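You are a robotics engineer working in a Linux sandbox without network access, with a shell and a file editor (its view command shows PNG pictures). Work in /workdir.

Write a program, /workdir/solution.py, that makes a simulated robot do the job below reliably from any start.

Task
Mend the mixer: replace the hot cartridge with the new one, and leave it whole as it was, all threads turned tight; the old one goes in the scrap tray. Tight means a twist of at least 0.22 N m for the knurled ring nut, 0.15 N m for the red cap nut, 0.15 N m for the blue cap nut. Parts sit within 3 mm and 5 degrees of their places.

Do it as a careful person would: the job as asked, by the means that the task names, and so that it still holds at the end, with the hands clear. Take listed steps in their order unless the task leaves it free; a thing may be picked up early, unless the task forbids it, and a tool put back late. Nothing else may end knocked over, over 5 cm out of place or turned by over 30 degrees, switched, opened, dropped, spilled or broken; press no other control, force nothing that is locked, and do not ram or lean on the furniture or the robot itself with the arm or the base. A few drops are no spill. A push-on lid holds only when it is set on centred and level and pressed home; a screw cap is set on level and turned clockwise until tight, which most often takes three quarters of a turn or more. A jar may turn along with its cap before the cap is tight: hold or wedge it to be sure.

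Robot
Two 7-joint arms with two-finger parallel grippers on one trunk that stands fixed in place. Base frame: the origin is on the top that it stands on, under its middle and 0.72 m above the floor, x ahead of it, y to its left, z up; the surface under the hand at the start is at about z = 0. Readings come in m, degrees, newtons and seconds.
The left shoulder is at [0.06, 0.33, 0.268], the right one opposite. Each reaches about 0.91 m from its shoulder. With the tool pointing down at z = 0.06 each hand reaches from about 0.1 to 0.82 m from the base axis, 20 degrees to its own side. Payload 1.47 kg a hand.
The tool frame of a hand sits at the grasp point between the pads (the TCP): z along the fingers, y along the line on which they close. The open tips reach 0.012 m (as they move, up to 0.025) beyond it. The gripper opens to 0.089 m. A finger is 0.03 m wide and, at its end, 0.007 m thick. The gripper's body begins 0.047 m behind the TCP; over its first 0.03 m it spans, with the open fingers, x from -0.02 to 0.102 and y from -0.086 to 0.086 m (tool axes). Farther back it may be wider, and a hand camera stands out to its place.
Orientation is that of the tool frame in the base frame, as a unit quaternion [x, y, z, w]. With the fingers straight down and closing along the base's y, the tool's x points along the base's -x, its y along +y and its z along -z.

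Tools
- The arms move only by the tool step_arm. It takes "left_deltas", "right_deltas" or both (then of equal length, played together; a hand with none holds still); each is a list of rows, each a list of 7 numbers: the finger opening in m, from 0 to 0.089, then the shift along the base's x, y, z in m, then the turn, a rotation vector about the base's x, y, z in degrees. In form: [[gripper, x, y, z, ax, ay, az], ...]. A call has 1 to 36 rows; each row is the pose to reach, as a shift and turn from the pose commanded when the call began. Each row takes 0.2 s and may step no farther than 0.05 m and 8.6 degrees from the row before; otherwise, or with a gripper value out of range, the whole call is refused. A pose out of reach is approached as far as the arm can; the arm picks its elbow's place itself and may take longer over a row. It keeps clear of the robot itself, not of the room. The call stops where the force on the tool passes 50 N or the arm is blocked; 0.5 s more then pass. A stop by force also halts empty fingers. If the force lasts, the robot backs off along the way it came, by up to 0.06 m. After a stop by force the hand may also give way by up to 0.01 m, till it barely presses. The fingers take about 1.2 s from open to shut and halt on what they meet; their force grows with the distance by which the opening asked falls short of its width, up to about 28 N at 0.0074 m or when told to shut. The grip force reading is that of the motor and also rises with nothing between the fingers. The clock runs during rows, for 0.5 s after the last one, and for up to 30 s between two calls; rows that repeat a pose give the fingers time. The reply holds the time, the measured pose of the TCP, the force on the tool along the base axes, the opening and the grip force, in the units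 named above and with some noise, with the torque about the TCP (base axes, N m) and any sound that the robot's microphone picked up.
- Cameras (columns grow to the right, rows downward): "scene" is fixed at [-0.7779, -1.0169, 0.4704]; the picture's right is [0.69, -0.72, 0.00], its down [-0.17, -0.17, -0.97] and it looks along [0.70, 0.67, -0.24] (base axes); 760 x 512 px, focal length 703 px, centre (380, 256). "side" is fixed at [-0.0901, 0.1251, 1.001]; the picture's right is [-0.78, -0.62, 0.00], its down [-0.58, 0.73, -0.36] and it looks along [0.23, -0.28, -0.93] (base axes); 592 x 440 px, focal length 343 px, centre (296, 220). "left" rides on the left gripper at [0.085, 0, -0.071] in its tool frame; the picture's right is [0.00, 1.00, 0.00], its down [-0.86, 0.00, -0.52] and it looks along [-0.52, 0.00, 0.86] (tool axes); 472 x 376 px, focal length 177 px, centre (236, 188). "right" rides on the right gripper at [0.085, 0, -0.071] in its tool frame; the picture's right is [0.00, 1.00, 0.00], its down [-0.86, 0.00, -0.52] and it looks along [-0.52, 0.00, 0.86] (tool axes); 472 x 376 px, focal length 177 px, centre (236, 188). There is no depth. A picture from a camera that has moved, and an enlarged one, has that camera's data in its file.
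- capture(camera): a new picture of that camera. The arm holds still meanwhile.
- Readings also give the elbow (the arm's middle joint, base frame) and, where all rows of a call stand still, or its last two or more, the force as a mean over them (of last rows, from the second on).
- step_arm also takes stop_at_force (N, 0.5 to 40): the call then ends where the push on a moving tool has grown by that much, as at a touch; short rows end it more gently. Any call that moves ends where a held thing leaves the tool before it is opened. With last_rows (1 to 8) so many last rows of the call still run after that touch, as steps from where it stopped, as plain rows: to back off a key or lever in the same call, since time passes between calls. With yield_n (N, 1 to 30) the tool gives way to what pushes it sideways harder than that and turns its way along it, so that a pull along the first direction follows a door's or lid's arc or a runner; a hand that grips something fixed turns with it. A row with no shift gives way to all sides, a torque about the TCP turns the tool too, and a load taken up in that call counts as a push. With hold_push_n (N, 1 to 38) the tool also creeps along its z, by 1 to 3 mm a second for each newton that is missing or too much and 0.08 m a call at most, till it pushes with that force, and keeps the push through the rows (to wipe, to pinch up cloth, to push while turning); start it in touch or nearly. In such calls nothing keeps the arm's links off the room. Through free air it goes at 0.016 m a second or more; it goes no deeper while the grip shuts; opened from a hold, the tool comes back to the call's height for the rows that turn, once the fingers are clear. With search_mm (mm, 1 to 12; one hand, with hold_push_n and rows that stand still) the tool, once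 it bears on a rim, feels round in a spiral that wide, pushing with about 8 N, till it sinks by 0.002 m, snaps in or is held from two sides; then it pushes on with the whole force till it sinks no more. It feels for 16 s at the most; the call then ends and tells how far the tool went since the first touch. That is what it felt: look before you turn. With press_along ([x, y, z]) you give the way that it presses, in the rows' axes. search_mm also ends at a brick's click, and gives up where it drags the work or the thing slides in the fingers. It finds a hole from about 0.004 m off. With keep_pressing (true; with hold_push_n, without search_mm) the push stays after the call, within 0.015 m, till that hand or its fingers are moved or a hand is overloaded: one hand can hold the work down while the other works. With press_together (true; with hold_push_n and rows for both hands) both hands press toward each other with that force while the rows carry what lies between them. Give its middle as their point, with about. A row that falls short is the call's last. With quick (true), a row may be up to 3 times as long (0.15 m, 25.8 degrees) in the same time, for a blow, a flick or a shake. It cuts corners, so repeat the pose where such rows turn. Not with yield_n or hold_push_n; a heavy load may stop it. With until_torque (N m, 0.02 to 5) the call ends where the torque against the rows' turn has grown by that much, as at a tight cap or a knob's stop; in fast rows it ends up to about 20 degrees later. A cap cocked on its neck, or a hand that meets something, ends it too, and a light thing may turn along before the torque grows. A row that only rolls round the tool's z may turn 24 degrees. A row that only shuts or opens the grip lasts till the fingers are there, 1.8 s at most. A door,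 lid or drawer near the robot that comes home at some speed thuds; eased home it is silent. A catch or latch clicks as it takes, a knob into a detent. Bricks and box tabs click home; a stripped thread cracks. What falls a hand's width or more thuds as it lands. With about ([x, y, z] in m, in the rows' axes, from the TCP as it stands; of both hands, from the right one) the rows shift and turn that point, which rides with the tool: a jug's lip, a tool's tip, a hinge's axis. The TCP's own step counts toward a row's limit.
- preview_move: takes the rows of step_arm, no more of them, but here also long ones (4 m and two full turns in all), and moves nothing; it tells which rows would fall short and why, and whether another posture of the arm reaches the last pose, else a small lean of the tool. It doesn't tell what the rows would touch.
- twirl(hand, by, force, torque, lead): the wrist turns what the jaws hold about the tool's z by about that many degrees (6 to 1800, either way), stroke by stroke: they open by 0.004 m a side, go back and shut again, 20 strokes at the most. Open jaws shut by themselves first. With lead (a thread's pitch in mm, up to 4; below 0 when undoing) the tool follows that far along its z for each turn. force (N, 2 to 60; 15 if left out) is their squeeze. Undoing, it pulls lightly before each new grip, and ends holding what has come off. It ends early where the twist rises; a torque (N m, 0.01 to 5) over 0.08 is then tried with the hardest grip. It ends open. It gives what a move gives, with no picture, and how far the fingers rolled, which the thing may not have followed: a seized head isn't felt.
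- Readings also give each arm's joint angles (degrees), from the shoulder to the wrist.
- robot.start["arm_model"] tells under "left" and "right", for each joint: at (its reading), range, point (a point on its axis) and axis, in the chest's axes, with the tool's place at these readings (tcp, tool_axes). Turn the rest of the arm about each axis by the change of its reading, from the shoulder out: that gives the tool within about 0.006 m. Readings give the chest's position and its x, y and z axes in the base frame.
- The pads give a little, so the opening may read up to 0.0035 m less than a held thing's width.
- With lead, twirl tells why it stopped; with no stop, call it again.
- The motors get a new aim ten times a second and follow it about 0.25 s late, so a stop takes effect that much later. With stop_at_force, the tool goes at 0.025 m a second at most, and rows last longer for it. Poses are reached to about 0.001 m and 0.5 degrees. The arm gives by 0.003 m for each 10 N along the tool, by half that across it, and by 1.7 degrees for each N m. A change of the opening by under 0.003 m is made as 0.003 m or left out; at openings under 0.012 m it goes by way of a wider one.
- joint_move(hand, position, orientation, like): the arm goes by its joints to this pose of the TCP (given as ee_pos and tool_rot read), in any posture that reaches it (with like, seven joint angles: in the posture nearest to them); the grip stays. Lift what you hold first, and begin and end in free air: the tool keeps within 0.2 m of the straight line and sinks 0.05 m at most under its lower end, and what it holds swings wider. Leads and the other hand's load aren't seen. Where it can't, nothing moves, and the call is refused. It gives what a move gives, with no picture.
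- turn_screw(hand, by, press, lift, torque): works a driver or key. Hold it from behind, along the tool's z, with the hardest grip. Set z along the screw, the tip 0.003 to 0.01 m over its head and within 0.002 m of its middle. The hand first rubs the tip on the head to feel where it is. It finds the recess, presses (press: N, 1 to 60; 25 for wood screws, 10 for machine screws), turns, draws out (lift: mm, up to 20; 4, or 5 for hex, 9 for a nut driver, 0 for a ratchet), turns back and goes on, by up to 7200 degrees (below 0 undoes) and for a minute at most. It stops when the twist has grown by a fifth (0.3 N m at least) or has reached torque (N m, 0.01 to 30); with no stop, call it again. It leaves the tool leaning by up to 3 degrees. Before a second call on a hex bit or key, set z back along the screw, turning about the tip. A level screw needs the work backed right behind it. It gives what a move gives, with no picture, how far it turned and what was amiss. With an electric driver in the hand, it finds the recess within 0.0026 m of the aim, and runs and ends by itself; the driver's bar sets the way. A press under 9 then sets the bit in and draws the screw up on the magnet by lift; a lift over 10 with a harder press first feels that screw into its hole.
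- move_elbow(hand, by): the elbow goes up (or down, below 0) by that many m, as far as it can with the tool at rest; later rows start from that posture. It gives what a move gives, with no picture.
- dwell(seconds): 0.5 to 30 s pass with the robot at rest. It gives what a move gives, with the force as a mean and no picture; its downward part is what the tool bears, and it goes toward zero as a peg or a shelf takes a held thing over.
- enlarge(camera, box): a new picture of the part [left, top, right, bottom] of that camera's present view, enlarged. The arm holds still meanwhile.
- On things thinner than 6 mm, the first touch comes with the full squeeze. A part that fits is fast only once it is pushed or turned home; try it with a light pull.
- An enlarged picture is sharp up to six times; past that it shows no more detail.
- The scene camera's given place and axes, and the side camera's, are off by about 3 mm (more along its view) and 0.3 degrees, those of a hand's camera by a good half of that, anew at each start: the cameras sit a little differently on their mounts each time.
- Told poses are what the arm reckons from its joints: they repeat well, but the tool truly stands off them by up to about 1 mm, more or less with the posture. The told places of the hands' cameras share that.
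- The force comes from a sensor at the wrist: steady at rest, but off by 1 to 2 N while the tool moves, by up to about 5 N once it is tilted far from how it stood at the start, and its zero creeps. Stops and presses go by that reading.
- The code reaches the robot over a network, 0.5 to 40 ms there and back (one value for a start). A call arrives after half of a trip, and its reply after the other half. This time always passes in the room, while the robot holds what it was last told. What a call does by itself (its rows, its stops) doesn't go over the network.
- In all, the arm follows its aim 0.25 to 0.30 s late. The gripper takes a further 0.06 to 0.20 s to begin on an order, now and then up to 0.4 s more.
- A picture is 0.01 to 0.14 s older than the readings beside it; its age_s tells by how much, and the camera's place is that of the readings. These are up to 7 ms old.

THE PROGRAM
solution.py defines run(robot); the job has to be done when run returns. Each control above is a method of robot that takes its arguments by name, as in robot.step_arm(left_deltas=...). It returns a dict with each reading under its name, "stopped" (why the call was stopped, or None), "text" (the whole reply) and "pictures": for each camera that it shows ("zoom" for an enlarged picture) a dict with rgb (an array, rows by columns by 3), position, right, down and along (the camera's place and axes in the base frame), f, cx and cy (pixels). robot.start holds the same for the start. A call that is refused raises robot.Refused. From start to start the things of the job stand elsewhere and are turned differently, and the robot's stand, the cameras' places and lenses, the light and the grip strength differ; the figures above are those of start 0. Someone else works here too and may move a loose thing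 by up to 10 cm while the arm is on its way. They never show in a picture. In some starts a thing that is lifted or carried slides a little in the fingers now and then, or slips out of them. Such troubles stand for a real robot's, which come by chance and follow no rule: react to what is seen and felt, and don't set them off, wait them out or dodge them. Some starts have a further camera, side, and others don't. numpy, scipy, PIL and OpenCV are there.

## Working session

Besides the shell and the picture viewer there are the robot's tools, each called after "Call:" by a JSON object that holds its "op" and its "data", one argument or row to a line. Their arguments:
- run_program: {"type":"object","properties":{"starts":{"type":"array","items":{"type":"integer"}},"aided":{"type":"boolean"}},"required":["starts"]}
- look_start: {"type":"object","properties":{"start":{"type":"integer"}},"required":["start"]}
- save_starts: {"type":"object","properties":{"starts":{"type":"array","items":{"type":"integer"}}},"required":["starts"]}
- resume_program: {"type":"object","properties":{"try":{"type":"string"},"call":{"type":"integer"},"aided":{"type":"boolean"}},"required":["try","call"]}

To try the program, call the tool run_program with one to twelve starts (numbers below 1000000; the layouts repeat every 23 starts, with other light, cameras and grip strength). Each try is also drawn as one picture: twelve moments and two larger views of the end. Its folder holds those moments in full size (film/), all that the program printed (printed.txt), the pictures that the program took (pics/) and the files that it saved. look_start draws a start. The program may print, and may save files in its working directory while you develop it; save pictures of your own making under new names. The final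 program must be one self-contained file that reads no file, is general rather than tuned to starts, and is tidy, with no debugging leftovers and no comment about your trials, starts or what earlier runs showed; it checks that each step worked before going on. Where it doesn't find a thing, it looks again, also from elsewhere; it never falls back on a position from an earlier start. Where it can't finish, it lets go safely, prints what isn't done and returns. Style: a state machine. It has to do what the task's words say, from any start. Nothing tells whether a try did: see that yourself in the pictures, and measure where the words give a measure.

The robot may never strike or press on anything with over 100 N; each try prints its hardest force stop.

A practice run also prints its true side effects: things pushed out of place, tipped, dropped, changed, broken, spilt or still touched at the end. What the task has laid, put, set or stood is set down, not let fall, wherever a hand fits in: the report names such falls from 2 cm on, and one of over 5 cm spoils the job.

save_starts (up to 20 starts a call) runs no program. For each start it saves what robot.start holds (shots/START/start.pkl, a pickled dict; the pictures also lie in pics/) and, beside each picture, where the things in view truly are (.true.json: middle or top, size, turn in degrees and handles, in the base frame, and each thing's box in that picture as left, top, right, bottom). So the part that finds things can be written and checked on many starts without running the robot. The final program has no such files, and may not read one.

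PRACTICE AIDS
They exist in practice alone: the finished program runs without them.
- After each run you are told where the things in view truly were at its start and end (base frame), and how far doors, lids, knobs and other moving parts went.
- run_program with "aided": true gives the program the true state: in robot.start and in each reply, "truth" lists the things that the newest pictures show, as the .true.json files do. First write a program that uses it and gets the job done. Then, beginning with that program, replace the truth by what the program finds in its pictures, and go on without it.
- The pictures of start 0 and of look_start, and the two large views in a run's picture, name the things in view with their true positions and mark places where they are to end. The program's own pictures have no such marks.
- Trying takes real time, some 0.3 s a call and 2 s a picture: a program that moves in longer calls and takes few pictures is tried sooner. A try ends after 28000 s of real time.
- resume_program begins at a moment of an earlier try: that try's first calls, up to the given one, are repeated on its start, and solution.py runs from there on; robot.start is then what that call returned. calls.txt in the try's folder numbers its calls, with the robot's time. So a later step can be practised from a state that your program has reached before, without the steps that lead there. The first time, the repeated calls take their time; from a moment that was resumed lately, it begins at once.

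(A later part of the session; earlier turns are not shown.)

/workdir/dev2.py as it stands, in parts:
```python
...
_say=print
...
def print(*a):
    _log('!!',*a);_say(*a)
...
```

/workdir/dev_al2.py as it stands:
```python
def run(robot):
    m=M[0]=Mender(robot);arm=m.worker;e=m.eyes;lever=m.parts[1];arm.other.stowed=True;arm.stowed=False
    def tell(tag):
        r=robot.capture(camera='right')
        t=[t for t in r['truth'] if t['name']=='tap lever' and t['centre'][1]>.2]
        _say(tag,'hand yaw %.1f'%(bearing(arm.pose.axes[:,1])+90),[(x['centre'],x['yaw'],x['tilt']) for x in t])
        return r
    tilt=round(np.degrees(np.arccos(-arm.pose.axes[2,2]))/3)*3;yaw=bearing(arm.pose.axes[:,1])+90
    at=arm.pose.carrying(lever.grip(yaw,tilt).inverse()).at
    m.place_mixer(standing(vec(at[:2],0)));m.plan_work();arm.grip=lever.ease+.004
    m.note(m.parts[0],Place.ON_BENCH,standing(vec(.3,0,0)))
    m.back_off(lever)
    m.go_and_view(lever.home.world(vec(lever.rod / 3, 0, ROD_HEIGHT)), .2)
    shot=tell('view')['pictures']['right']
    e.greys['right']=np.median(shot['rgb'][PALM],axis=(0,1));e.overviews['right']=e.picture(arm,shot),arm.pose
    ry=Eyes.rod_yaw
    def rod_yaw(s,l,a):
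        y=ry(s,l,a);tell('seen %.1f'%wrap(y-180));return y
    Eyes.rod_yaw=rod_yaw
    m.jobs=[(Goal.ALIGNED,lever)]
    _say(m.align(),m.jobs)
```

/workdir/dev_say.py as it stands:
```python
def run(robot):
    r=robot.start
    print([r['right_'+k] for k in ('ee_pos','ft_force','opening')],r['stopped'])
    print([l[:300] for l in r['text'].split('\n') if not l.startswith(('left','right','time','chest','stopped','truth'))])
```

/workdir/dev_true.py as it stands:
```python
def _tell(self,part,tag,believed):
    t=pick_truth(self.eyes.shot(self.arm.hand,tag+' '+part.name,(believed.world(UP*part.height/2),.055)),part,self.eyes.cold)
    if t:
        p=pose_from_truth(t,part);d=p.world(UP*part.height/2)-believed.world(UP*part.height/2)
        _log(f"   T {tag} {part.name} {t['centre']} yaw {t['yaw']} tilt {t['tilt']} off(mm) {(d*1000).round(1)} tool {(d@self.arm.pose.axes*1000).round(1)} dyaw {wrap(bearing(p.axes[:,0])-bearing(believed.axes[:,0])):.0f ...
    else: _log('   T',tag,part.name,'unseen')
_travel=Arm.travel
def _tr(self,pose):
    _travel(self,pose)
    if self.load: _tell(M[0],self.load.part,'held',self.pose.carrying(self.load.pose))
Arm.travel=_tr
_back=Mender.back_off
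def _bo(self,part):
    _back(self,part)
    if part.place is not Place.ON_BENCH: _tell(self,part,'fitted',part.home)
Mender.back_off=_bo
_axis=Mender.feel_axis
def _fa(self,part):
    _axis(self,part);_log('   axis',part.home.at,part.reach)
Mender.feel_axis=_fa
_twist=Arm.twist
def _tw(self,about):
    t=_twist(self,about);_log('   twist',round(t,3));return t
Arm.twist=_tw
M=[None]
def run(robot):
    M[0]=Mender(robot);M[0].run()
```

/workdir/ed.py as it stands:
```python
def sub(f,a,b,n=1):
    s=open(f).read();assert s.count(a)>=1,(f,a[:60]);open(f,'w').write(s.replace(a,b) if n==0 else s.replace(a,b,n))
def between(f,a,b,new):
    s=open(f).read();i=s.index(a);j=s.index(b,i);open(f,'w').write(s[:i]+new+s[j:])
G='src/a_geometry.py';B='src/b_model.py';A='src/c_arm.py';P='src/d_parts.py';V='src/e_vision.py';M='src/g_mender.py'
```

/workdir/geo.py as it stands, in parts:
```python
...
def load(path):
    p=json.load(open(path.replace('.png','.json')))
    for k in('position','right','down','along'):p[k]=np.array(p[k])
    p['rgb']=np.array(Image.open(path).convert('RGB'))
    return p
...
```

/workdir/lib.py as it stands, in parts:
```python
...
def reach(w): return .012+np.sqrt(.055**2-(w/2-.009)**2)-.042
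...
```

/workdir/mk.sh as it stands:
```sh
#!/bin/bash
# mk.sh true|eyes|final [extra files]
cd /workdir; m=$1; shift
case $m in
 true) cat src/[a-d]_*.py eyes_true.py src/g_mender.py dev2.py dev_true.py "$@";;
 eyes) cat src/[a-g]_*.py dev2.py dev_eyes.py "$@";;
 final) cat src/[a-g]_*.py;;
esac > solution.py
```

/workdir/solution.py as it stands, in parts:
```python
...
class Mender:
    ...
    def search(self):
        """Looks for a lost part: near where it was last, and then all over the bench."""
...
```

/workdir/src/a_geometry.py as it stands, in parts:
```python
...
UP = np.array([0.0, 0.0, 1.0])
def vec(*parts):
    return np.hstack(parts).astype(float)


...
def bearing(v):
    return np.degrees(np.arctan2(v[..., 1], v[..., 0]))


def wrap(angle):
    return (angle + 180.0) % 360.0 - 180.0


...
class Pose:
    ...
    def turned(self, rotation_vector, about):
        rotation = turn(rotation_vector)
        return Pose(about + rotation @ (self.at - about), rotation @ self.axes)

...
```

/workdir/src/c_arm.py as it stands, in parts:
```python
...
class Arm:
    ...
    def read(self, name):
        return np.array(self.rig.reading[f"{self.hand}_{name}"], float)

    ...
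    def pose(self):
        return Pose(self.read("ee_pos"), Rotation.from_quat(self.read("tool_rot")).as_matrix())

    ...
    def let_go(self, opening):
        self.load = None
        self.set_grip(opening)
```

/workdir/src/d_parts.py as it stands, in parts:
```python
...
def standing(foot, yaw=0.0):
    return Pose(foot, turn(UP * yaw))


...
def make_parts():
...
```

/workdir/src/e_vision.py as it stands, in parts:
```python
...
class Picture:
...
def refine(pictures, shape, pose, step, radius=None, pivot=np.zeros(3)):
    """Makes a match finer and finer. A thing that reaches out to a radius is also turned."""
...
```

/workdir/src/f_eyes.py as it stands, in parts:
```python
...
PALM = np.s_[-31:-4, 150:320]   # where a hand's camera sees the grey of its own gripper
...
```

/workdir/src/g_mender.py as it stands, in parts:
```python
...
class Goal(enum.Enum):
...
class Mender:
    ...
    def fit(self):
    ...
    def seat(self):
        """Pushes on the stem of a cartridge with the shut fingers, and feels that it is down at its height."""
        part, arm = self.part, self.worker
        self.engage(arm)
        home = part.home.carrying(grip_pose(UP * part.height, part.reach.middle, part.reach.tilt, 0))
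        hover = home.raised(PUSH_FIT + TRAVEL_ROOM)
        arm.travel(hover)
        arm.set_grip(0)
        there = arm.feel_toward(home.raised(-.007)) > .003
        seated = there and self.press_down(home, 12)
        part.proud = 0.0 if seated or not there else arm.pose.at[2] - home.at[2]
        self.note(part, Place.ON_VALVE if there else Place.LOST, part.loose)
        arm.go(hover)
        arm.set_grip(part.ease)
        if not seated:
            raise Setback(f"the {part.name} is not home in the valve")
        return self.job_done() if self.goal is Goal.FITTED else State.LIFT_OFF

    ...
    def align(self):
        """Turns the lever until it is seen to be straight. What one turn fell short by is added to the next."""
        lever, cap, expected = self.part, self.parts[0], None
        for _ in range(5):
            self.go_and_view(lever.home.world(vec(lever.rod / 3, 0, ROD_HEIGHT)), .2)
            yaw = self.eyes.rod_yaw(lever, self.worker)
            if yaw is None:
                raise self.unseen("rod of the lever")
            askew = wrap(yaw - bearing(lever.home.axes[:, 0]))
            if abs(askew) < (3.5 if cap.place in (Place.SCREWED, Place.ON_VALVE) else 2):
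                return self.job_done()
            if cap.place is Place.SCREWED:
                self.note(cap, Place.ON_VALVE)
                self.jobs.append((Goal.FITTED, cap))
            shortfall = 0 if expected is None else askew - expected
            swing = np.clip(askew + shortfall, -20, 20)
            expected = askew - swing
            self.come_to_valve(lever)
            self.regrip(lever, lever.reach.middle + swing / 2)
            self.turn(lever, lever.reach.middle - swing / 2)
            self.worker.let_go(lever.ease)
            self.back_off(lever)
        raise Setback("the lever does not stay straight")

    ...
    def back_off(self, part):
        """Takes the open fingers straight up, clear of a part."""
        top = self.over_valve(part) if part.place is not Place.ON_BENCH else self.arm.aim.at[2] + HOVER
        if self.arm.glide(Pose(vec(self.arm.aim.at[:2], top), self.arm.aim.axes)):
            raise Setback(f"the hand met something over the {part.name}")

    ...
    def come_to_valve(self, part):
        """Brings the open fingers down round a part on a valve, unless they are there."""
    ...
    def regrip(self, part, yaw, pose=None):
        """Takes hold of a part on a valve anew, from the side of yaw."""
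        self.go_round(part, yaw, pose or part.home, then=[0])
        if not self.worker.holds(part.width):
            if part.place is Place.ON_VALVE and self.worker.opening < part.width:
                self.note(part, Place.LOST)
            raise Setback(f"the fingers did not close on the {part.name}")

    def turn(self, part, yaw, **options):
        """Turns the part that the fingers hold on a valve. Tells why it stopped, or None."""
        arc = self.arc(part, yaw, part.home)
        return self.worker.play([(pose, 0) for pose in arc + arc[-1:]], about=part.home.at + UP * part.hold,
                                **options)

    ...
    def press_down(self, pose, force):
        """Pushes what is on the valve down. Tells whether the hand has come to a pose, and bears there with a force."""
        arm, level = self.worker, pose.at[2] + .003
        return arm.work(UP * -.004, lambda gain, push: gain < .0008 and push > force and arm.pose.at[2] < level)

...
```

Call:
{"op": "run_program", "data": {
  "starts": [218,219,220,221,222,223,224,225,226,227,228,229]
}}

```text
start 218: the program ran to its end; ended at 952 s after 416 calls; force stops 0; side effects: none; picture: runs/073_start218/film.png
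truly, at the start (base frame, m): new cartridge middle [0.24, 0.289, 0.039], turned 108.0 degrees; chrome shroud middle [0.065, 0.225, 0.062], turned -90.0 degrees; tap lever middle [0.043, 0.225, 0.089], turned -90.0 degrees; chrome shroud middle [0.065, 0.075, 0.062], turned -90.0 degrees; tap lever middle [0.043, 0.075, 0.089], turned -90.0 degrees; red cap nut middle [0.065, 0.225, 0.106], turned -90.0 degrees; blue cap nut middle [0.065, 0.075, 0.106], turned -90.0 degrees; scrap top [0.235, -0.15, 0.004], turned -90.0 degrees; leaflet middle [0.414, 0.142, 0.133], turned -88.0 degrees; scrap tray middle [0.235, -0.15, 0.015], turned -90.0 degrees
truly, at the end (base frame, m): new cartridge middle [0.065, 0.225, 0.069], turned 93.0 degrees; chrome shroud middle [0.066, 0.225, 0.062], turned -165.0 degrees; tap lever middle [0.044, 0.226, 0.089], turned -91.0 degrees; chrome shroud middle [0.065, 0.075, 0.062], turned -90.0 degrees; tap lever middle [0.043, 0.075, 0.089], turned -90.0 degrees; red cap nut middle [0.065, 0.225, 0.106], turned 41.0 degrees; blue cap nut middle [0.065, 0.075, 0.106], turned -90.0 degrees; hot cartridge middle [0.242, -0.159, 0.014], turned -150.0 degrees; scrap top [0.235, -0.15, 0.004], turned -90.0 degrees; scrap tray middle [0.235, -0.15, 0.015], turned -90.0 degrees
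The mixer is mended.

start 219: the program ran to its end; ended at 1034 s after 489 calls; force stops 0; side effects: none; picture: runs/073_start219/film.png
truly, at the start (base frame, m): new cartridge middle [0.197, 0.272, 0.039], turned 80.0 degrees; chrome shroud middle [0.065, 0.225, 0.062], turned -90.0 degrees; tap lever middle [0.043, 0.225, 0.089], turned -90.0 degrees; chrome shroud middle [0.065, 0.075, 0.062], turned -90.0 degrees; tap lever middle [0.043, 0.075, 0.089], turned -90.0 degrees; red cap nut middle [0.065, 0.225, 0.106], turned -90.0 degrees; blue cap nut middle [0.065, 0.075, 0.106], turned -90.0 degrees; scrap top [0.235, -0.15, 0.004], turned -90.0 degrees; leaflet middle [0.378, 0.242, 0.133], turned -104.0 degrees; scrap tray middle [0.235, -0.15, 0.015], turned -90.0 degrees
truly, at the end (base frame, m): new cartridge middle [0.065, 0.225, 0.069], turned 15.0 degrees; chrome shroud middle [0.066, 0.225, 0.062], turned -170.0 degrees; tap lever middle [0.044, 0.226, 0.089], turned -92.0 degrees; chrome shroud middle [0.065, 0.075, 0.062], turned -90.0 degrees; tap lever middle [0.043, 0.075, 0.089], turned -90.0 degrees; red cap nut middle [0.065, 0.225, 0.106], turned -51.0 degrees; blue cap nut middle [0.065, 0.075, 0.106], turned -90.0 degrees; hot cartridge middle [0.242, -0.159, 0.014], turned -150.0 degrees; scrap top [0.235, -0.15, 0.004], turned -90.0 degrees; scrap tray middle [0.235, -0.15, 0.015], turned -90.0 degrees
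SET_DOWN: the red cap nut slipped from the fingers
PICK_UP: the fingers did not close on the lever
PICK_UP: the lever is not to be seen
The mixer is mended.

start 220: the program ran to its end; ended at 950 s after 436 calls; force stops 0; side effects: none; picture: runs/073_start220/film.png
truly, at the start (base frame, m): new cartridge middle [0.204, 0.319, 0.039], turned 93.0 degrees; chrome shroud middle [0.065, 0.225, 0.062], turned -90.0 degrees; tap lever middle [0.043, 0.225, 0.089], turned -90.0 degrees; chrome shroud middle [0.065, 0.075, 0.062], turned -90.0 degrees; tap lever middle [0.043, 0.075, 0.089], turned -90.0 degrees; red cap nut middle [0.065, 0.225, 0.106], turned -90.0 degrees; blue cap nut middle [0.065, 0.075, 0.106], turned -90.0 degrees; scrap top [0.235, -0.15, 0.004], turned -90.0 degrees; leaflet middle [0.42, 0.212, 0.133], turned -93.0 degrees; scrap tray middle [0.235, -0.15, 0.015], turned -90.0 degrees
truly, at the end (base frame, m): new cartridge middle [0.065, 0.225, 0.069], turned 41.0 degrees; chrome shroud middle [0.065, 0.226, 0.062], turned -170.0 degrees; tap lever middle [0.044, 0.225, 0.089], turned -90.0 degrees; chrome shroud middle [0.065, 0.075, 0.062], turned -90.0 degrees; tap lever middle [0.043, 0.075, 0.089], turned -90.0 degrees; red cap nut middle [0.065, 0.225, 0.106], turned 38.0 degrees; blue cap nut middle [0.065, 0.075, 0.106], turned -90.0 degrees; hot cartridge middle [0.242, -0.155, 0.014], turned -151.0 degrees; scrap top [0.235, -0.15, 0.004], turned -90.0 degrees; scrap tray middle [0.235, -0.15, 0.015], turned -90.0 degrees
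SET_DOWN: the shroud slipped from the fingers
PICK_UP: the ring nut slipped from the fingers
The mixer is mended.

start 221: the program ran to its end; ended at 1059 s after 458 calls; force stops 0; side effects: none; picture: runs/073_start221/film.png
truly, at the start (base frame, m): new cartridge middle [0.113, 0.124, 0.047], turned 97.0 degrees; chrome shroud middle [0.065, 0.225, 0.062], turned -90.0 degrees; tap lever middle [0.043, 0.225, 0.089], turned -90.0 degrees; chrome shroud middle [0.065, 0.075, 0.062], turned -90.0 degrees; tap lever middle [0.043, 0.075, 0.089], turned -90.0 degrees; red cap nut middle [0.065, 0.225, 0.106], turned -90.0 degrees; blue cap nut middle [0.065, 0.075, 0.106], turned -90.0 degrees; scrap top [0.235, -0.15, 0.004], turned -90.0 degrees; leaflet middle [0.412, 0.115, 0.133], turned -88.0 degrees; scrap tray middle [0.235, -0.15, 0.015], turned -90.0 degrees
truly, at the end (base frame, m): new cartridge middle [0.065, 0.225, 0.069], turned 22.0 degrees; chrome shroud middle [0.065, 0.226, 0.062], turned -161.0 degrees; tap lever middle [0.043, 0.225, 0.089], turned -89.0 degrees; chrome shroud middle [0.065, 0.075, 0.062], turned -90.0 degrees; tap lever middle [0.043, 0.075, 0.089], turned -90.0 degrees; red cap nut middle [0.065, 0.225, 0.106], turned 46.0 degrees; blue cap nut middle [0.065, 0.075, 0.106], turned -90.0 degrees; hot cartridge middle [0.239, -0.154, 0.014], turned -150.0 degrees; scrap top [0.235, -0.15, 0.004], turned -90.0 degrees; scrap tray middle [0.235, -0.15, 0.015], turned -90.0 degrees
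The mixer is mended.

start 222: the program ran to its end; ended at 879 s after 365 calls; force stops 1, the hardest at 50 N; side effects: none; picture: runs/073_start222/film.png
truly, at the start (base frame, m): new cartridge middle [0.168, 0.09, 0.039], turned 26.0 degrees; chrome shroud middle [0.065, -0.075, 0.062], turned -90.0 degrees; tap lever middle [0.043, -0.075, 0.089], turned -90.0 degrees; chrome shroud middle [0.065, -0.225, 0.062], turned -90.0 degrees; tap lever middle [0.043, -0.225, 0.089], turned -90.0 degrees; red cap nut middle [0.065, -0.075, 0.106], turned -90.0 degrees; blue cap nut middle [0.065, -0.225, 0.106], turned -90.0 degrees; scrap top [0.235, -0.45, 0.004], turned -90.0 degrees; leaflet middle [0.422, -0.043, 0.133], turned -73.0 degrees; scrap tray middle [0.235, -0.45, 0.015], turned -90.0 degrees
truly, at the end (base frame, m): new cartridge middle [0.065, -0.075, 0.069], turned -115.0 degrees; chrome shroud middle [0.065, -0.076, 0.062], turned -90.0 degrees; tap lever middle [0.042, -0.075, 0.089], turned -90.0 degrees; chrome shroud middle [0.065, -0.225, 0.062], turned -90.0 degrees; tap lever middle [0.043, -0.225, 0.089], turned -90.0 degrees; red cap nut middle [0.065, -0.075, 0.106], turned 9.0 degrees; blue cap nut middle [0.065, -0.225, 0.106], turned -90.0 degrees; hot cartridge middle [0.237, -0.452, 0.014], turned -165.0 degrees; scrap top [0.235, -0.45, 0.004], turned -90.0 degrees
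PICK_UP: the left arm finds no clear way
The mixer is mended.

start 223: the program ran to its end; ended at 994 s after 444 calls; force stops 0; side effects: none; picture: runs/073_start223/film.png
truly, at the start (base frame, m): new cartridge middle [0.256, 0.426, 0.045], turned -5.0 degrees; chrome shroud middle [0.065, 0.225, 0.062], turned -90.0 degrees; tap lever middle [0.043, 0.225, 0.089], turned -90.0 degrees; chrome shroud middle [0.065, 0.075, 0.062], turned -90.0 degrees; tap lever middle [0.043, 0.075, 0.089], turned -90.0 degrees; red cap nut middle [0.065, 0.225, 0.106], turned -90.0 degrees; blue cap nut middle [0.065, 0.075, 0.106], turned -90.0 degrees; scrap top [0.235, -0.15, 0.004], turned -90.0 degrees; leaflet middle [0.433, 0.159, 0.133], turned -77.0 degrees; scrap tray middle [0.235, -0.15, 0.015], turned -90.0 degrees
truly, at the end (base frame, m): new cartridge middle [0.065, 0.225, 0.069], turned 8.0 degrees; chrome shroud middle [0.066, 0.225, 0.062], turned -88.0 degrees; tap lever middle [0.043, 0.225, 0.089], turned -90.0 degrees; chrome shroud middle [0.065, 0.075, 0.062], turned -90.0 degrees; tap lever middle [0.043, 0.075, 0.089], turned -90.0 degrees; red cap nut middle [0.065, 0.225, 0.106], turned 39.0 degrees; blue cap nut middle [0.065, 0.075, 0.106], turned -90.0 degrees; hot cartridge middle [0.245, -0.154, 0.014], turned -151.0 degrees; scrap top [0.235, -0.15, 0.004], turned -90.0 degrees; scrap tray middle [0.235, -0.15, 0.015], turned -90.0 degrees
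The mixer is mended.

start 224: the program ran to its end; ended at 993 s after 455 calls; force stops 0; side effects: none; picture: runs/073_start224/film.png
truly, at the start (base frame, m): new cartridge middle [0.225, 0.336, 0.039], turned -101.0 degrees; chrome shroud middle [0.065, 0.225, 0.062], turned -90.0 degrees; tap lever middle [0.043, 0.225, 0.089], turned -90.0 degrees; chrome shroud middle [0.065, 0.075, 0.062], turned -90.0 degrees; tap lever middle [0.043, 0.075, 0.089], turned -90.0 degrees; red cap nut middle [0.065, 0.225, 0.106], turned -90.0 degrees; blue cap nut middle [0.065, 0.075, 0.106], turned -90.0 degrees; scrap top [0.235, -0.15, 0.004], turned -90.0 degrees; leaflet middle [0.417, 0.169, 0.133], turned -74.0 degrees; scrap tray middle [0.235, -0.15, 0.015], turned -90.0 degrees
truly, at the end (base frame, m): new cartridge middle [0.065, 0.225, 0.069], turned -108.0 degrees; chrome shroud middle [0.066, 0.226, 0.062], turned -135.0 degrees; tap lever middle [0.043, 0.225, 0.089], turned -90.0 degrees; chrome shroud middle [0.065, 0.075, 0.062], turned -90.0 degrees; tap lever middle [0.043, 0.075, 0.089], turned -90.0 degrees; red cap nut middle [0.065, 0.225, 0.106], turned 49.0 degrees; blue cap nut middle [0.065, 0.075, 0.106], turned -90.0 degrees; hot cartridge middle [0.243, -0.161, 0.014], turned -151.0 degrees; scrap top [0.235, -0.15, 0.004], turned -90.0 degrees; scrap tray middle [0.235, -0.15, 0.015], turned -90.0 degrees
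The mixer is mended.

start 225: the program ran to its end; ended at 1171 s after 548 calls; force stops 0; side effects: none; picture: runs/073_start225/film.png
truly, at the start (base frame, m): new cartridge middle [0.172, 0.378, 0.01], turned -88.0 degrees; chrome shroud middle [0.065, 0.225, 0.062], turned -90.0 degrees; tap lever middle [0.043, 0.225, 0.089], turned -90.0 degrees; chrome shroud middle [0.065, 0.075, 0.062], turned -90.0 degrees; tap lever middle [0.043, 0.075, 0.089], turned -90.0 degrees; red cap nut middle [0.065, 0.225, 0.106], turned -90.0 degrees; blue cap nut middle [0.065, 0.075, 0.106], turned -90.0 degrees; scrap top [0.235, -0.15, 0.004], turned -90.0 degrees; leaflet middle [0.389, 0.265, 0.133], turned -103.0 degrees; scrap tray middle [0.235, -0.15, 0.015], turned -90.0 degrees
truly, at the end (base frame, m): new cartridge middle [0.065, 0.225, 0.069], turned 177.0 degrees; chrome shroud middle [0.065, 0.226, 0.062], turned -140.0 degrees; tap lever middle [0.043, 0.225, 0.089], turned -89.0 degrees; chrome shroud middle [0.065, 0.075, 0.062], turned -90.0 degrees; tap lever middle [0.043, 0.075, 0.089], turned -90.0 degrees; red cap nut middle [0.065, 0.225, 0.106], turned -13.0 degrees; blue cap nut middle [0.065, 0.075, 0.106], turned -90.0 degrees; hot cartridge middle [0.242, -0.156, 0.014], turned -151.0 degrees; scrap top [0.235, -0.15, 0.004], turned -90.0 degrees; scrap tray middle [0.235, -0.15, 0.015], turned -90.0 degrees
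The mixer is mended.

start 226: the program ran to its end; ended at 1145 s after 519 calls; force stops 0; side effects: none; picture: runs/073_start226/film.png
truly, at the start (base frame, m): new cartridge middle [0.174, 0.416, 0.01], turned 90.0 degrees; chrome shroud middle [0.065, 0.225, 0.062], turned -90.0 degrees; tap lever middle [0.043, 0.225, 0.089], turned -90.0 degrees; chrome shroud middle [0.065, 0.075, 0.062], turned -90.0 degrees; tap lever middle [0.043, 0.075, 0.089], turned -90.0 degrees; red cap nut middle [0.065, 0.225, 0.106], turned -90.0 degrees; blue cap nut middle [0.065, 0.075, 0.106], turned -90.0 degrees; scrap top [0.235, -0.15, 0.004], turned -90.0 degrees; leaflet middle [0.418, 0.263, 0.133], turned -105.0 degrees; scrap tray middle [0.235, -0.15, 0.015], turned -90.0 degrees
truly, at the end (base frame, m): new cartridge middle [0.065, 0.225, 0.069], turned 14.0 degrees; chrome shroud middle [0.065, 0.226, 0.062], turned 161.0 degrees; tap lever middle [0.043, 0.226, 0.089], turned -92.0 degrees; chrome shroud middle [0.065, 0.075, 0.062], turned -90.0 degrees; tap lever middle [0.043, 0.075, 0.089], turned -90.0 degrees; red cap nut middle [0.065, 0.225, 0.106], turned -4.0 degrees; blue cap nut middle [0.065, 0.075, 0.106], turned -90.0 degrees; hot cartridge middle [0.243, -0.157, 0.014], turned -151.0 degrees; scrap top [0.235, -0.15, 0.004], turned -90.0 degrees; scrap tray middle [0.235, -0.15, 0.015], turned -90.0 degrees
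The mixer is mended.

start 227: the program ran to its end; ended at 1063 s after 482 calls; force stops 0; side effects: none; picture: runs/073_start227/film.png
truly, at the start (base frame, m): new cartridge middle [0.199, 0.209, 0.039], turned -132.0 degrees; chrome shroud middle [0.065, 0.225, 0.062], turned -90.0 degrees; tap lever middle [0.043, 0.225, 0.089], turned -90.0 degrees; chrome shroud middle [0.065, 0.075, 0.062], turned -90.0 degrees; tap lever middle [0.043, 0.075, 0.089], turned -90.0 degrees; red cap nut middle [0.065, 0.225, 0.106], turned -90.0 degrees; blue cap nut middle [0.065, 0.075, 0.106], turned -90.0 degrees; scrap top [0.235, -0.15, 0.004], turned -90.0 degrees; leaflet middle [0.431, 0.098, 0.133], turned -87.0 degrees; scrap tray middle [0.235, -0.15, 0.015], turned -90.0 degrees
truly, at the end (base frame, m): new cartridge middle [0.065, 0.225, 0.069], turned -175.0 degrees; chrome shroud middle [0.065, 0.226, 0.062], turned -30.0 degrees; tap lever middle [0.042, 0.225, 0.089], turned -90.0 degrees; chrome shroud middle [0.065, 0.075, 0.062], turned -90.0 degrees; tap lever middle [0.043, 0.075, 0.089], turned -90.0 degrees; red cap nut middle [0.065, 0.225, 0.106], turned 7.0 degrees; blue cap nut middle [0.065, 0.075, 0.106], turned -90.0 degrees; hot cartridge middle [0.244, -0.153, 0.014], turned -151.0 degrees; scrap top [0.235, -0.15, 0.004], turned -90.0 degrees; scrap tray middle [0.235, -0.15, 0.015], turned -90.0 degrees
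LIFT_OFF: the ring nut slipped from the fingers
The mixer is mended.

start 228: the program ran to its end; ended at 997 s after 455 calls; force stops 0; side effects: none; picture: runs/073_start228/film.png
truly, at the start (base frame, m): new cartridge middle [0.193, 0.212, 0.039], turned -78.0 degrees; chrome shroud middle [0.065, 0.225, 0.062], turned -90.0 degrees; tap lever middle [0.043, 0.225, 0.089], turned -90.0 degrees; chrome shroud middle [0.065, 0.075, 0.062], turned -90.0 degrees; tap lever middle [0.043, 0.075, 0.089], turned -90.0 degrees; red cap nut middle [0.065, 0.225, 0.106], turned -90.0 degrees; blue cap nut middle [0.065, 0.075, 0.106], turned -90.0 degrees; scrap top [0.235, -0.15, 0.004], turned -90.0 degrees; leaflet middle [0.426, 0.243, 0.133], turned -78.0 degrees; scrap tray middle [0.235, -0.15, 0.015], turned -90.0 degrees
truly, at the end (base frame, m): new cartridge middle [0.065, 0.225, 0.069], turned -124.0 degrees; chrome shroud middle [0.065, 0.226, 0.062], turned -104.0 degrees; tap lever middle [0.043, 0.224, 0.089], turned -89.0 degrees; chrome shroud middle [0.065, 0.075, 0.062], turned -90.0 degrees; tap lever middle [0.043, 0.075, 0.089], turned -90.0 degrees; red cap nut middle [0.065, 0.225, 0.106], turned 50.0 degrees; blue cap nut middle [0.065, 0.075, 0.106], turned -90.0 degrees; hot cartridge middle [0.242, -0.162, 0.014], turned -150.0 degrees; scrap top [0.235, -0.15, 0.004], turned -90.0 degrees; scrap tray middle [0.235, -0.15, 0.015], turned -90.0 degrees
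The mixer is mended.

start 229: the program ran to its end; ended at 1090 s after 496 calls; force stops 0; side effects: none; picture: runs/073_start229/film.png
truly, at the start (base frame, m): new cartridge middle [0.228, 0.204, 0.039], turned 170.0 degrees; chrome shroud middle [0.065, 0.225, 0.062], turned -90.0 degrees; tap lever middle [0.043, 0.225, 0.089], turned -90.0 degrees; chrome shroud middle [0.065, 0.075, 0.062], turned -90.0 degrees; tap lever middle [0.043, 0.075, 0.089], turned -90.0 degrees; red cap nut middle [0.065, 0.225, 0.106], turned -90.0 degrees; blue cap nut middle [0.065, 0.075, 0.106], turned -90.0 degrees; scrap top [0.235, -0.15, 0.004], turned -90.0 degrees; leaflet middle [0.404, 0.179, 0.133], turned -93.0 degrees; scrap tray middle [0.235, -0.15, 0.015], turned -90.0 degrees
truly, at the end (base frame, m): new cartridge middle [0.065, 0.225, 0.069], turned 157.0 degrees; chrome shroud middle [0.065, 0.226, 0.062], turned -110.0 degrees; tap lever middle [0.043, 0.225, 0.089], turned -90.0 degrees; chrome shroud middle [0.065, 0.075, 0.062], turned -90.0 degrees; tap lever middle [0.043, 0.075, 0.089], turned -90.0 degrees; red cap nut middle [0.065, 0.225, 0.106], turned 40.0 degrees; blue cap nut middle [0.065, 0.075, 0.106], turned -90.0 degrees; hot cartridge middle [0.241, -0.151, 0.014], turned -151.0 degrees; scrap top [0.235, -0.15, 0.004], turned -90.0 degrees; scrap tray middle [0.235, -0.15, 0.015], turned -90.0 degrees
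ALIGN: the lever does not stay straight
The mixer is mended.
```

```bash
cd /workdir && ./mk.sh eyes && awk 'NR>1{printf "%s:%s%.1f ",$1,substr($4,1,1),$2-p} {p=$2}' runs/073_start222/calls.txt | cut -d' ' -f20-365 | fold -w 200
```

```text
21:j2.3 22:j2.4 23:j2.0 24:e0.0 25:e0.1 26:j8.6 27:e0.0 28:s2.5 29:j1.0 30:e0.1 31:s3.2 32:s1.5 33:s1.8 34:j1.7 35:s3.6 36:s1.0 37:s1.1 38:s0.9 39:j1.1 40:e0.0 41:s2.2 42:j2.3 43:j2.3 44:s1.7 45:s3.4 
46:s5.1 47:s4.6 48:s4.6 49:s1.5 50:s1.0 51:s5.8 52:j1.7 53:s1.7 54:s3.4 55:s5.0 56:s2.3 57:s3.4 58:s4.8 59:s3.3 60:s5.0 61:s3.3 62:s4.9 63:s3.3 64:s5.0 65:s3.3 66:s4.6 67:s3.3 68:s4.8 69:s3.3 70:s5.0 
71:s3.3 72:s4.9 73:s3.4 74:s4.9 75:s3.3 76:s5.0 77:s3.3 78:s4.8 79:s3.3 80:s4.6 81:s3.4 82:s3.7 83:s1.3 84:s1.2 85:s0.9 86:s0.9 87:j1.7 88:j0.9 89:s3.5 90:s1.0 91:s1.1 92:s0.9 93:j2.6 94:e0.0 95:s1.7 
96:j2.3 97:j2.3 98:s2.9 99:s1.9 100:s1.2 101:s0.9 102:s1.7 103:j2.1 104:s3.6 105:s1.0 106:s1.9 107:s1.1 108:j1.2 109:e0.0 110:s2.3 111:j2.0 112:s4.7 113:s2.2 114:s1.2 115:s0.9 116:s2.5 117:j2.4 118:s3
.5 119:s1.1 120:s1.1 121:s1.0 122:j1.3 123:e0.0 124:s1.7 125:j1.4 126:s4.5 127:s3.2 128:s5.2 129:s2.3 130:s3.2 131:s4.6 132:s3.2 133:s4.5 134:s3.2 135:s4.5 136:s3.2 137:s5.0 138:s3.1 139:s4.5 140:s3.1
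 141:s5.1 142:s3.2 143:s4.5 144:s3.1 145:s5.1 146:s3.1 147:s4.4 148:s3.1 149:s4.8 150:s3.2 151:s5.2 152:s3.2 153:s4.7 154:s3.1 155:s4.6 156:s3.1 157:s4.0 158:s1.4 159:s1.1 160:s0.9 161:s2.3 162:j6.4 1
63:j1.8 164:j1.8 165:s3.5 166:s0.9 167:s1.2 168:s0.9 169:j3.9 170:j2.2 171:e0.0 172:s1.8 173:j6.0 174:j1.4 175:j2.3 176:j2.2 177:s3.7 178:s1.9 179:s1.1 180:s1.2 181:s1.1 182:s1.1 183:s1.2 184:s0.9 185
:s1.1 186:j2.4 187:e0.1 188:j2.3 189:j2.0 190:s3.7 191:s1.1 192:s1.3 193:s1.3 194:j3.2 195:e0.0 196:j2.4 197:e0.0 198:s1.7 199:j1.1 200:e0.0 201:s3.3 202:s1.3 203:s1.5 204:j3.0 205:e0.0 206:s3.0 207:s
1.0 208:s1.0 209:s1.1 210:s1.2 211:s1.1 212:s1.1 213:s1.2 214:s1.1 215:s1.1 216:s1.1 217:s1.0 218:s1.1 219:s0.9 220:j0.8 221:s1.2 222:s2.9 223:s1.0 224:s1.2 225:s1.1 226:s1.0 227:s0.9 228:s1.2 229:j12
.9 230:j2.2 231:j1.5 232:j2.7 233:e0.0 234:s1.9 235:j1.5 236:j3.0 237:e0.0 238:s3.4 239:s1.8 240:s2.3 241:j15.7 242:j1.5 243:j2.0 244:j2.0 245:s4.6 246:s1.1 247:s1.0 248:s1.7 249:s3.1 250:s3.2 251:s4.
5 252:s3.1 253:s4.7 254:s3.2 255:s5.1 256:s3.1 257:s4.9 258:s3.1 259:s4.6 260:s3.1 261:s4.9 262:s3.1 263:s5.2 264:s3.2 265:s5.0 266:s3.1 267:s5.1 268:s3.2 269:s5.0 270:s3.2 271:s4.5 272:s3.1 273:s5.1 
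274:s1.0 275:s1.8 276:s2.4 277:s1.0 278:s0.9 279:s0.9 280:s0.9 281:s1.0 282:s0.9 283:s0.9 284:s1.0 285:s0.9 286:s1.1 287:s1.3 288:j2.4 289:e0.0 290:s2.7 291:j1.2 292:e0.0 293:s3.2 294:s1.9 295:s1.5 29
6:j2.0 297:s5.1 298:s1.1 299:s1.1 300:s0.9 301:s1.2 302:s1.3 303:j2.1 304:e0.0 305:s3.0 306:j2.2 307:e0.1 308:s3.2 309:s1.3 310:s1.5 311:j1.3 312:s3.4 313:s0.9 314:s1.2 315:s0.9 316:s1.1 317:s1.0 318:
j1.8 319:e0.0 320:j2.3 321:e0.1 322:s1.3 323:j1.0 324:e0.0 325:s4.1 326:s1.3 327:s1.5 328:j1.6 329:j2.1 330:s2.1 331:s1.0 332:s1.2 333:s3.1 334:s3.3 335:s5.0 336:s3.3 337:s4.9 338:s3.4 339:s4.5 340:s3
.3 341:s5.1 342:s3.3 343:s4.8 344:s3.3 345:s4.6 346:s3.3 347:s4.8 348:s3.3 349:s4.8 350:s3.3 351:s4.9 352:s3.3 353:s4.9 354:s3.2 355:s3.3 356:s1.9 357:s1.0 358:s0.9 359:s0.9 360:s1.2 361:s0.9 362:j2.2
 363:e0.0 364:j2.2 365:j1.9 
```

Call:
{"op": "run_program", "data": {
  "starts": [222,229]
}}

```text
start 222: the program ran to its end; ended at 843 s after 356 calls; force stops 0; side effects: none; picture: runs/074_start222/film.png
truly, at the start (base frame, m): new cartridge middle [0.168, 0.09, 0.039], turned 26.0 degrees; chrome shroud middle [0.065, -0.075, 0.062], turned -90.0 degrees; tap lever middle [0.043, -0.075, 0.089], turned -90.0 degrees; chrome shroud middle [0.065, -0.225, 0.062], turned -90.0 degrees; tap lever middle [0.043, -0.225, 0.089], turned -90.0 degrees; red cap nut middle [0.065, -0.075, 0.106], turned -90.0 degrees; blue cap nut middle [0.065, -0.225, 0.106], turned -90.0 degrees; scrap top [0.235, -0.45, 0.004], turned -90.0 degrees; leaflet middle [0.422, -0.043, 0.133], turned -73.0 degrees; scrap tray middle [0.235, -0.45, 0.015], turned -90.0 degrees
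truly, at the end (base frame, m): new cartridge middle [0.065, -0.075, 0.069], turned -117.0 degrees; chrome shroud middle [0.065, -0.076, 0.062], turned -109.0 degrees; tap lever middle [0.042, -0.076, 0.089], turned -90.0 degrees; chrome shroud middle [0.065, -0.225, 0.062], turned -90.0 degrees; tap lever middle [0.043, -0.225, 0.089], turned -90.0 degrees; red cap nut middle [0.065, -0.075, 0.106], turned 23.0 degrees; blue cap nut middle [0.065, -0.225, 0.106], turned -90.0 degrees; hot cartridge middle [0.238, -0.453, 0.014], turned -164.0 degrees; scrap top [0.235, -0.45, 0.004], turned -90.0 degrees
PICK_UP: the left arm finds no clear way
The mixer is mended.

start 229: the program ran to its end; ended at 987 s after 437 calls; force stops 0; side effects: none; picture: runs/074_start229/film.png
truly, at the start (base frame, m): new cartridge middle [0.228, 0.204, 0.039], turned 170.0 degrees; chrome shroud middle [0.065, 0.225, 0.062], turned -90.0 degrees; tap lever middle [0.043, 0.225, 0.089], turned -90.0 degrees; chrome shroud middle [0.065, 0.075, 0.062], turned -90.0 degrees; tap lever middle [0.043, 0.075, 0.089], turned -90.0 degrees; red cap nut middle [0.065, 0.225, 0.106], turned -90.0 degrees; blue cap nut middle [0.065, 0.075, 0.106], turned -90.0 degrees; scrap top [0.235, -0.15, 0.004], turned -90.0 degrees; leaflet middle [0.404, 0.179, 0.133], turned -93.0 degrees; scrap tray middle [0.235, -0.15, 0.015], turned -90.0 degrees
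truly, at the end (base frame, m): new cartridge middle [0.065, 0.225, 0.069], turned 154.0 degrees; chrome shroud middle [0.066, 0.225, 0.062], turned -110.0 degrees; tap lever middle [0.043, 0.225, 0.089], turned -90.0 degrees; chrome shroud middle [0.065, 0.075, 0.062], turned -90.0 degrees; tap lever middle [0.043, 0.075, 0.089], turned -90.0 degrees; red cap nut middle [0.065, 0.225, 0.106], turned 46.0 degrees; blue cap nut middle [0.065, 0.075, 0.106], turned -90.0 degrees; hot cartridge middle [0.239, -0.153, 0.014], turned -150.0 degrees; scrap top [0.235, -0.15, 0.004], turned -90.0 degrees; scrap tray middle [0.235, -0.15, 0.015], turned -90.0 degrees
The mixer is mended.
```

```bash
cd /workdir && ./mk.sh final && cmp solution.py backup/final_073.py && echo restored
```

```text
restored
```

```bash
cd /workdir && grep -A9 '^@ seat' runs/074_start222/log.txt | cut -c1-150; python3 - <<'EOF'
import re,numpy as np
for r in ('222','229'):
    st=None
    for l in open(f'runs/074_start{r}/log.txt'):
        if l.startswith('@'): st=' '.join(l.split()[1:3])
        m=re.search(r'p=\[(.*?)\] F=\[(.*?)\]',l)
        if m and np.linalg.norm(eval(m[2]))>17: print(r,st,l[:110].strip())
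EOF
cp dev_say.py solution.py; sed -i "s/'right_'+k/'left_'+k/" solution.py
```

```text
@ seat new cartridge call 219 t=507.3 cpu=36
  #220 joint l t=508.1 p=[0.0646, -0.0749, 0.1726] F=[-0.2, -0.5, -0.1] Mz=0.0 o=0.0168 g=0.0 q=[84, -8, 5, 136, 1, 53, 32]   
  #221 step_1 l t=509.2 p=[0.0646, -0.0749, 0.1725] F=[-0.3, -0.6, 0.4] Mz=0.0 o=0.0 g=22.9 q=[84, -8, 5, 136, 1, 53, 32]   
  #222 step_12 l t=512.2 p=[0.0644, -0.0753, 0.1324] F=[0.1, -0.5, 0.7] Mz=0.0 o=0.0 g=22.9 q=[84, -4, 6, 139, 1, 46, 32] {'stop_a': 4} stopped in row
  #223 step_2 l t=513.2 p=[0.0643, -0.0752, 0.1324] F=[0.0, 0.0, 1.0] Mz=0.0 o=0.0 g=22.1 q=[84, -4, 6, 139, 1, 46, 32] {'stop_a': 4} stopped in row 2
  #224 step_3 l t=514.3 p=[0.0645, -0.0762, 0.1325] F=[-0.3, 1.5, 7.7] Mz=-0.01 o=0.0 g=21.8 q=[84, -4, 6, 139, 1, 45, 32]   
  #225 step_3 l t=515.5 p=[0.0644, -0.0763, 0.1324] F=[0.6, 4.3, 15.4] Mz=-0.03 o=0.0 g=22.2 q=[84, -4, 6, 139, 1, 45, 32]   
  #226 step_2 l t=516.4 p=[0.0645, -0.0764, 0.1326] F=[-0.3, -0.4, 1.0] Mz=0.0 o=0.0 g=21.9 q=[83, -4, 6, 139, 1, 45, 32]   
  #227 step_2 l t=517.3 p=[0.0648, -0.0748, 0.1723] F=[-0.2, -0.3, 0.3] Mz=0.0 o=0.0 g=22.7 q=[83, -8, 6, 136, 1, 52, 31]   
  #228 step_1 l t=518.4 p=[0.0648, -0.0749, 0.1724] F=[0.1, -0.4, -0.1] Mz=0.0 o=0.0168 g=0.1 q=[83, -8, 6, 136, 1, 52, 31]   
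222 fit new #216 step_3 l t=504.3 p=[0.0646, -0.0755, 0.1051] F=[0.0, 3.5, 18.4] Mz=0.01 o=0.0076 g=27.6 q=[85, -1, 4, 1
229 fit new #243 step_3 r t=554.7 p=[0.0693, 0.2189, 0.1075] F=[-1.9, 0.5, 17.0] Mz=0.0 o=0.0076 g=28.1 q=[81, 16, 6, 12
229 fit new #244 step_3 r t=555.9 p=[0.0694, 0.219, 0.1074] F=[-1.2, -4.7, 24.6] Mz=0.01 o=0.0076 g=27.6 q=[81, 16, 6, 1
229 seat new #254 step_3 r t=569.0 p=[0.0701, 0.2189, 0.1314] F=[-0.7, -5.0, 17.7] Mz=0.0 o=0.0 g=21.7 q=[81, 14, 6, 122,
```

Call:
{"op": "resume_program", "data": {
  "try": "073_start222",
  "call": 226
}}

```text
start 222: the program ran to its end; ended at 524 s after 0 calls; force stops 1, the hardest at 50 N; side effects: mx cartridge hot is still touched; picture: runs/075_start222/film.png
truly, at the start (base frame, m): new cartridge middle [0.168, 0.09, 0.039], turned 26.0 degrees; chrome shroud middle [0.065, -0.075, 0.062], turned -90.0 degrees; tap lever middle [0.043, -0.075, 0.089], turned -90.0 degrees; chrome shroud middle [0.065, -0.225, 0.062], turned -90.0 degrees; tap lever middle [0.043, -0.225, 0.089], turned -90.0 degrees; red cap nut middle [0.065, -0.075, 0.106], turned -90.0 degrees; blue cap nut middle [0.065, -0.225, 0.106], turned -90.0 degrees; scrap top [0.235, -0.45, 0.004], turned -90.0 degrees; leaflet middle [0.422, -0.043, 0.133], turned -73.0 degrees; scrap tray middle [0.235, -0.45, 0.015], turned -90.0 degrees
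truly, at the end (base frame, m): new cartridge middle [0.065, -0.076, 0.069], turned -114.0 degrees; chrome shroud middle [0.3, -0.28, 0.018], turned -75.0 degrees; tap lever middle [0.238, -0.106, 0.009], turned -75.0 degrees; chrome shroud middle [0.065, -0.225, 0.062], turned -90.0 degrees; tap lever middle [0.043, -0.225, 0.089], turned -90.0 degrees; red cap nut middle [0.201, 0.02, 0.008], turned 145.0 degrees; blue cap nut middle [0.065, -0.225, 0.106], turned -90.0 degrees; hot cartridge middle [0.237, -0.452, 0.014], turned -165.0 degrees; scrap top [0.235, -0.45, 0.004], turned -90.0 degrees; leaflet middle [0.422, -0.043, 0.133], turned -73.0 degrees; scrap tray middle [0.235, -0.45, 0.015], turned -90.0 degrees
[[0.0651, -0.0765, 0.1326], [-0.3, -0.7, 1.7], 0.0] stopped in row 2 (left hand): the force on the tool passed its limit at 50 N (the readings are from after the stop); the commanded pose is now the measured one
['stops so far: 1, the hardest at 50 N']
```

```bash
cd /workdir && ./mk.sh final && cmp solution.py backup/final_073.py && echo restored
```

```text
restored
```

```bash
cd /workdir && cat > al2.py <<'EOF'
import glob,json,sys
exec(''.join(open(f).read() for f in sorted(glob.glob('src/[a-g]_*.py'))))
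from PIL import Image
for d in sys.argv[1:]:
    d+='/pics/'
    fs=sorted(glob.glob(d+'*_zoom.png'));first=sorted(glob.glob(d+'*_right.png'))
    grey=np.median(np.array(Image.open(first[1]).convert('RGB'))[PALM],axis=(0,1))
    lever=make_parts()[1];lever.home=standing(vec(.065,.225,.08),180);out=[]
    for f in fs[-22:]:
        shot=json.load(open(f[:-3]+'json'))
        if np.hypot(shot['position'][0]-.046,shot['position'][1]-.225)>.01: continue
        shot['rgb']=np.array(Image.open(f).convert('RGB'))
        pic=Picture(shot,grey,np.zeros(3));shape=partial(rod_shape,lever)
        poses=[lever.home.turned(UP*yaw,lever.home.at) for yaw in range(-40,41,2)]
        s=refine([pic],shape,fit([pic],shape,poses,.002,.001).pose,.0006,lever.rod/2,vec(lever.rod*.7,0,0))
        out.append(float(round(wrap(bearing(s.pose.axes[:,0])-180),1)))
    if out: print(d[5:17],out)
EOF
python3 al2.py runs/073_* runs/066_*
```

```text
073_start218 [-1.3, -1.7]
073_start219 [-1.2, -2.3]
073_start220 [-0.3, -0.9]
073_start221 [1.4, 0.8]
073_start223 [-2.3, -0.6, -0.9]
073_start224 [-13.7, -6.1, 6.0, -1.8, 0.3]
073_start225 [-14.1, -4.8, 3.4, 1.4, 1.0]
073_start226 [-1.7, -2.3]
073_start227 [-0.3, 2.3, -2.3, 0.0, 0.3]
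073_start228 [-12.1, -7.2, 6.9, 0.4, 0.5]
073_start229 [1.5, -4.3, 3.7, -2.6, 2.3, -0.9, -1.2]
066_start206 [0.0, -0.7]
066_start209 [8.9, -1.4, -1.4]
066_start210 [-5.5, 0.3, -0.9]
066_start211 [-0.6, -0.3]
066_start213 [-0.9, -2.0]
066_start214 [6.3, -0.9, -1.7]
066_start215 [-0.3, -0.6]
066_start216 [-1.8, -2.1]
066_start217 [-1.4, -2.0]
```

```bash
cd /workdir && python3 - <<'EOF'
from ed import *
sub(M,'''        """Turns the lever until it is seen to be straight. What one turn fell short by is added to the next."""
        lever, cap, expected = self.part, self.parts[0], None
        for _ in range(5):''','''        """Turns the lever until it is seen to be straight. A grip may shift it, so the grip is varied."""
        lever, cap = self.part, self.parts[0]
        for share in (0, 1, .5, 0, 1):''')
sub(M,'''            shortfall = 0 if expected is None else askew - expected
            swing = np.clip(askew + shortfall, -20, 20)
            expected = askew - swing
            self.come_to_valve(lever)
            self.regrip(lever, lever.reach.middle + swing / 2)
            self.turn(lever, lever.reach.middle - swing / 2)
''','''            swing = np.clip(askew, -15, 15)
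            self.come_to_valve(lever)
            self.regrip(lever, lever.reach.middle + swing * share)
            self.turn(lever, lever.reach.middle + swing * (share - 1))
''')
sub(M,"self.press_down(home, 12)","self.press_down(home, 9)")
s=open('dev_al2.py').read()
s=s.replace("    m.jobs=[(Goal.ALIGNED,lever)]\n    _say(m.align(),m.jobs)\n","""    for off in (0,-6,7,-4,-9,12):
        if off:
            m.come_to_valve(lever);m.regrip(lever,lever.reach.middle);m.turn(lever,lever.reach.middle+off);arm.let_go(lever.ease);m.back_off(lever)
        m.jobs=[(Goal.ALIGNED,lever)]
        try: _say(off,m.align())
        except Setback as s: _say(off,s)
""").replace("y=ry(s,l,a);tell('seen %.1f'%wrap(y-180));return y","y=ry(s,l,a);_say('%.1f'%wrap(y-180),end=' ');return y")
open('dev_al4.py','w').write(s)
EOF
./mk.sh eyes dev_al4.py
```

```text
(no output)
```

Call:
{"op": "resume_program", "data": {
  "try": "053_start195",
  "call": 403,
  "aided": true
}}

```text
start 195: the program ran to its end; ended at 1122 s after 173 calls; force stops 0; side effects: none; picture: runs/076_start195/film.png
truly, at the start (base frame, m): new cartridge middle [0.24, 0.289, 0.039], turned 108.0 degrees; chrome shroud middle [0.065, 0.225, 0.062], turned -90.0 degrees; tap lever middle [0.043, 0.225, 0.089], turned -90.0 degrees; chrome shroud middle [0.065, 0.075, 0.062], turned -90.0 degrees; tap lever middle [0.043, 0.075, 0.089], turned -90.0 degrees; red cap nut middle [0.065, 0.225, 0.106], turned -90.0 degrees; blue cap nut middle [0.065, 0.075, 0.106], turned -90.0 degrees; scrap top [0.235, -0.15, 0.004], turned -90.0 degrees; leaflet middle [0.414, 0.142, 0.133], turned -88.0 degrees; scrap tray middle [0.235, -0.15, 0.015], turned -90.0 degrees
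truly, at the end (base frame, m): new cartridge middle [0.065, 0.225, 0.069], turned 94.0 degrees; chrome shroud middle [0.066, 0.226, 0.062], turned -162.0 degrees; tap lever middle [0.044, 0.225, 0.089], turned -90.0 degrees; chrome shroud middle [0.065, 0.075, 0.062], turned -90.0 degrees; tap lever middle [0.043, 0.075, 0.089], turned -90.0 degrees; red cap nut middle [0.2, 0.22, 0.008], turned -56.0 degrees; blue cap nut middle [0.065, 0.075, 0.106], turned -90.0 degrees; hot cartridge middle [0.242, -0.154, 0.014], turned -150.0 degrees; scrap top [0.235, -0.15, 0.004], turned -90.0 degrees
view hand yaw 20.0 [([0.044, 0.231, 0.089], -103.0, 0)]
-14.3 -0.1 0 State.NEXT_JOB
-5.5 -2.1 0.2 -6 State.NEXT_JOB
8.3 -1.7 7 State.NEXT_JOB
-4.9 -2.6 -0.3 -4 State.NEXT_JOB
-7.2 -5.4 -1.7 -9 State.NEXT_JOB
11.4 -1.1 12 State.NEXT_JOB
```

```bash
cd /workdir && ./mk.sh final
```

```text
(no output)
```

```bash
cd /workdir && ./mk.sh final && python3 -c "import ast;ast.parse(open('solution.py').read())" && awk 'length>120' solution.py | wc -l && diff backup/final_073.py solution.py; cp solution.py backup/final_077.py && rm -rf backup/src_077 && cp -r src backup/src_077 && grep -nE 'open\(|truth|pickle|print\(' solution.py
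```

```text
0
1789c1789
<         seated = there and self.press_down(home, 12)
---
>         seated = there and self.press_down(home, 9)
1813,1815c1813,1815
<         """Turns the lever until it is seen to be straight. What one turn fell short by is added to the next."""
<         lever, cap, expected = self.part, self.parts[0], None
<         for _ in range(5):
---
>         """Turns the lever until it is seen to be straight. A grip may shift it, so the grip is varied."""
>         lever, cap = self.part, self.parts[0]
>         for share in (0, 1, .5, 0, 1):
1826,1828c1826
<             shortfall = 0 if expected is None else askew - expected
<             swing = np.clip(askew + shortfall, -20, 20)
<             expected = askew - swing
---
>             swing = np.clip(askew, -15, 15)
1830,1831c1828,1829
<             self.regrip(lever, lever.reach.middle + swing / 2)
<             self.turn(lever, lever.reach.middle - swing / 2)
---
>             self.regrip(lever, lever.reach.middle + swing * share)
>             self.turn(lever, lever.reach.middle + swing * (share - 1))
1514:                print(f"{state.name}: {setback}")
1518:            print(f"Not done: {goal.value} the {part.name}, which is {part.place.value}.")
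1520:            print("The mixer is mended.")
```

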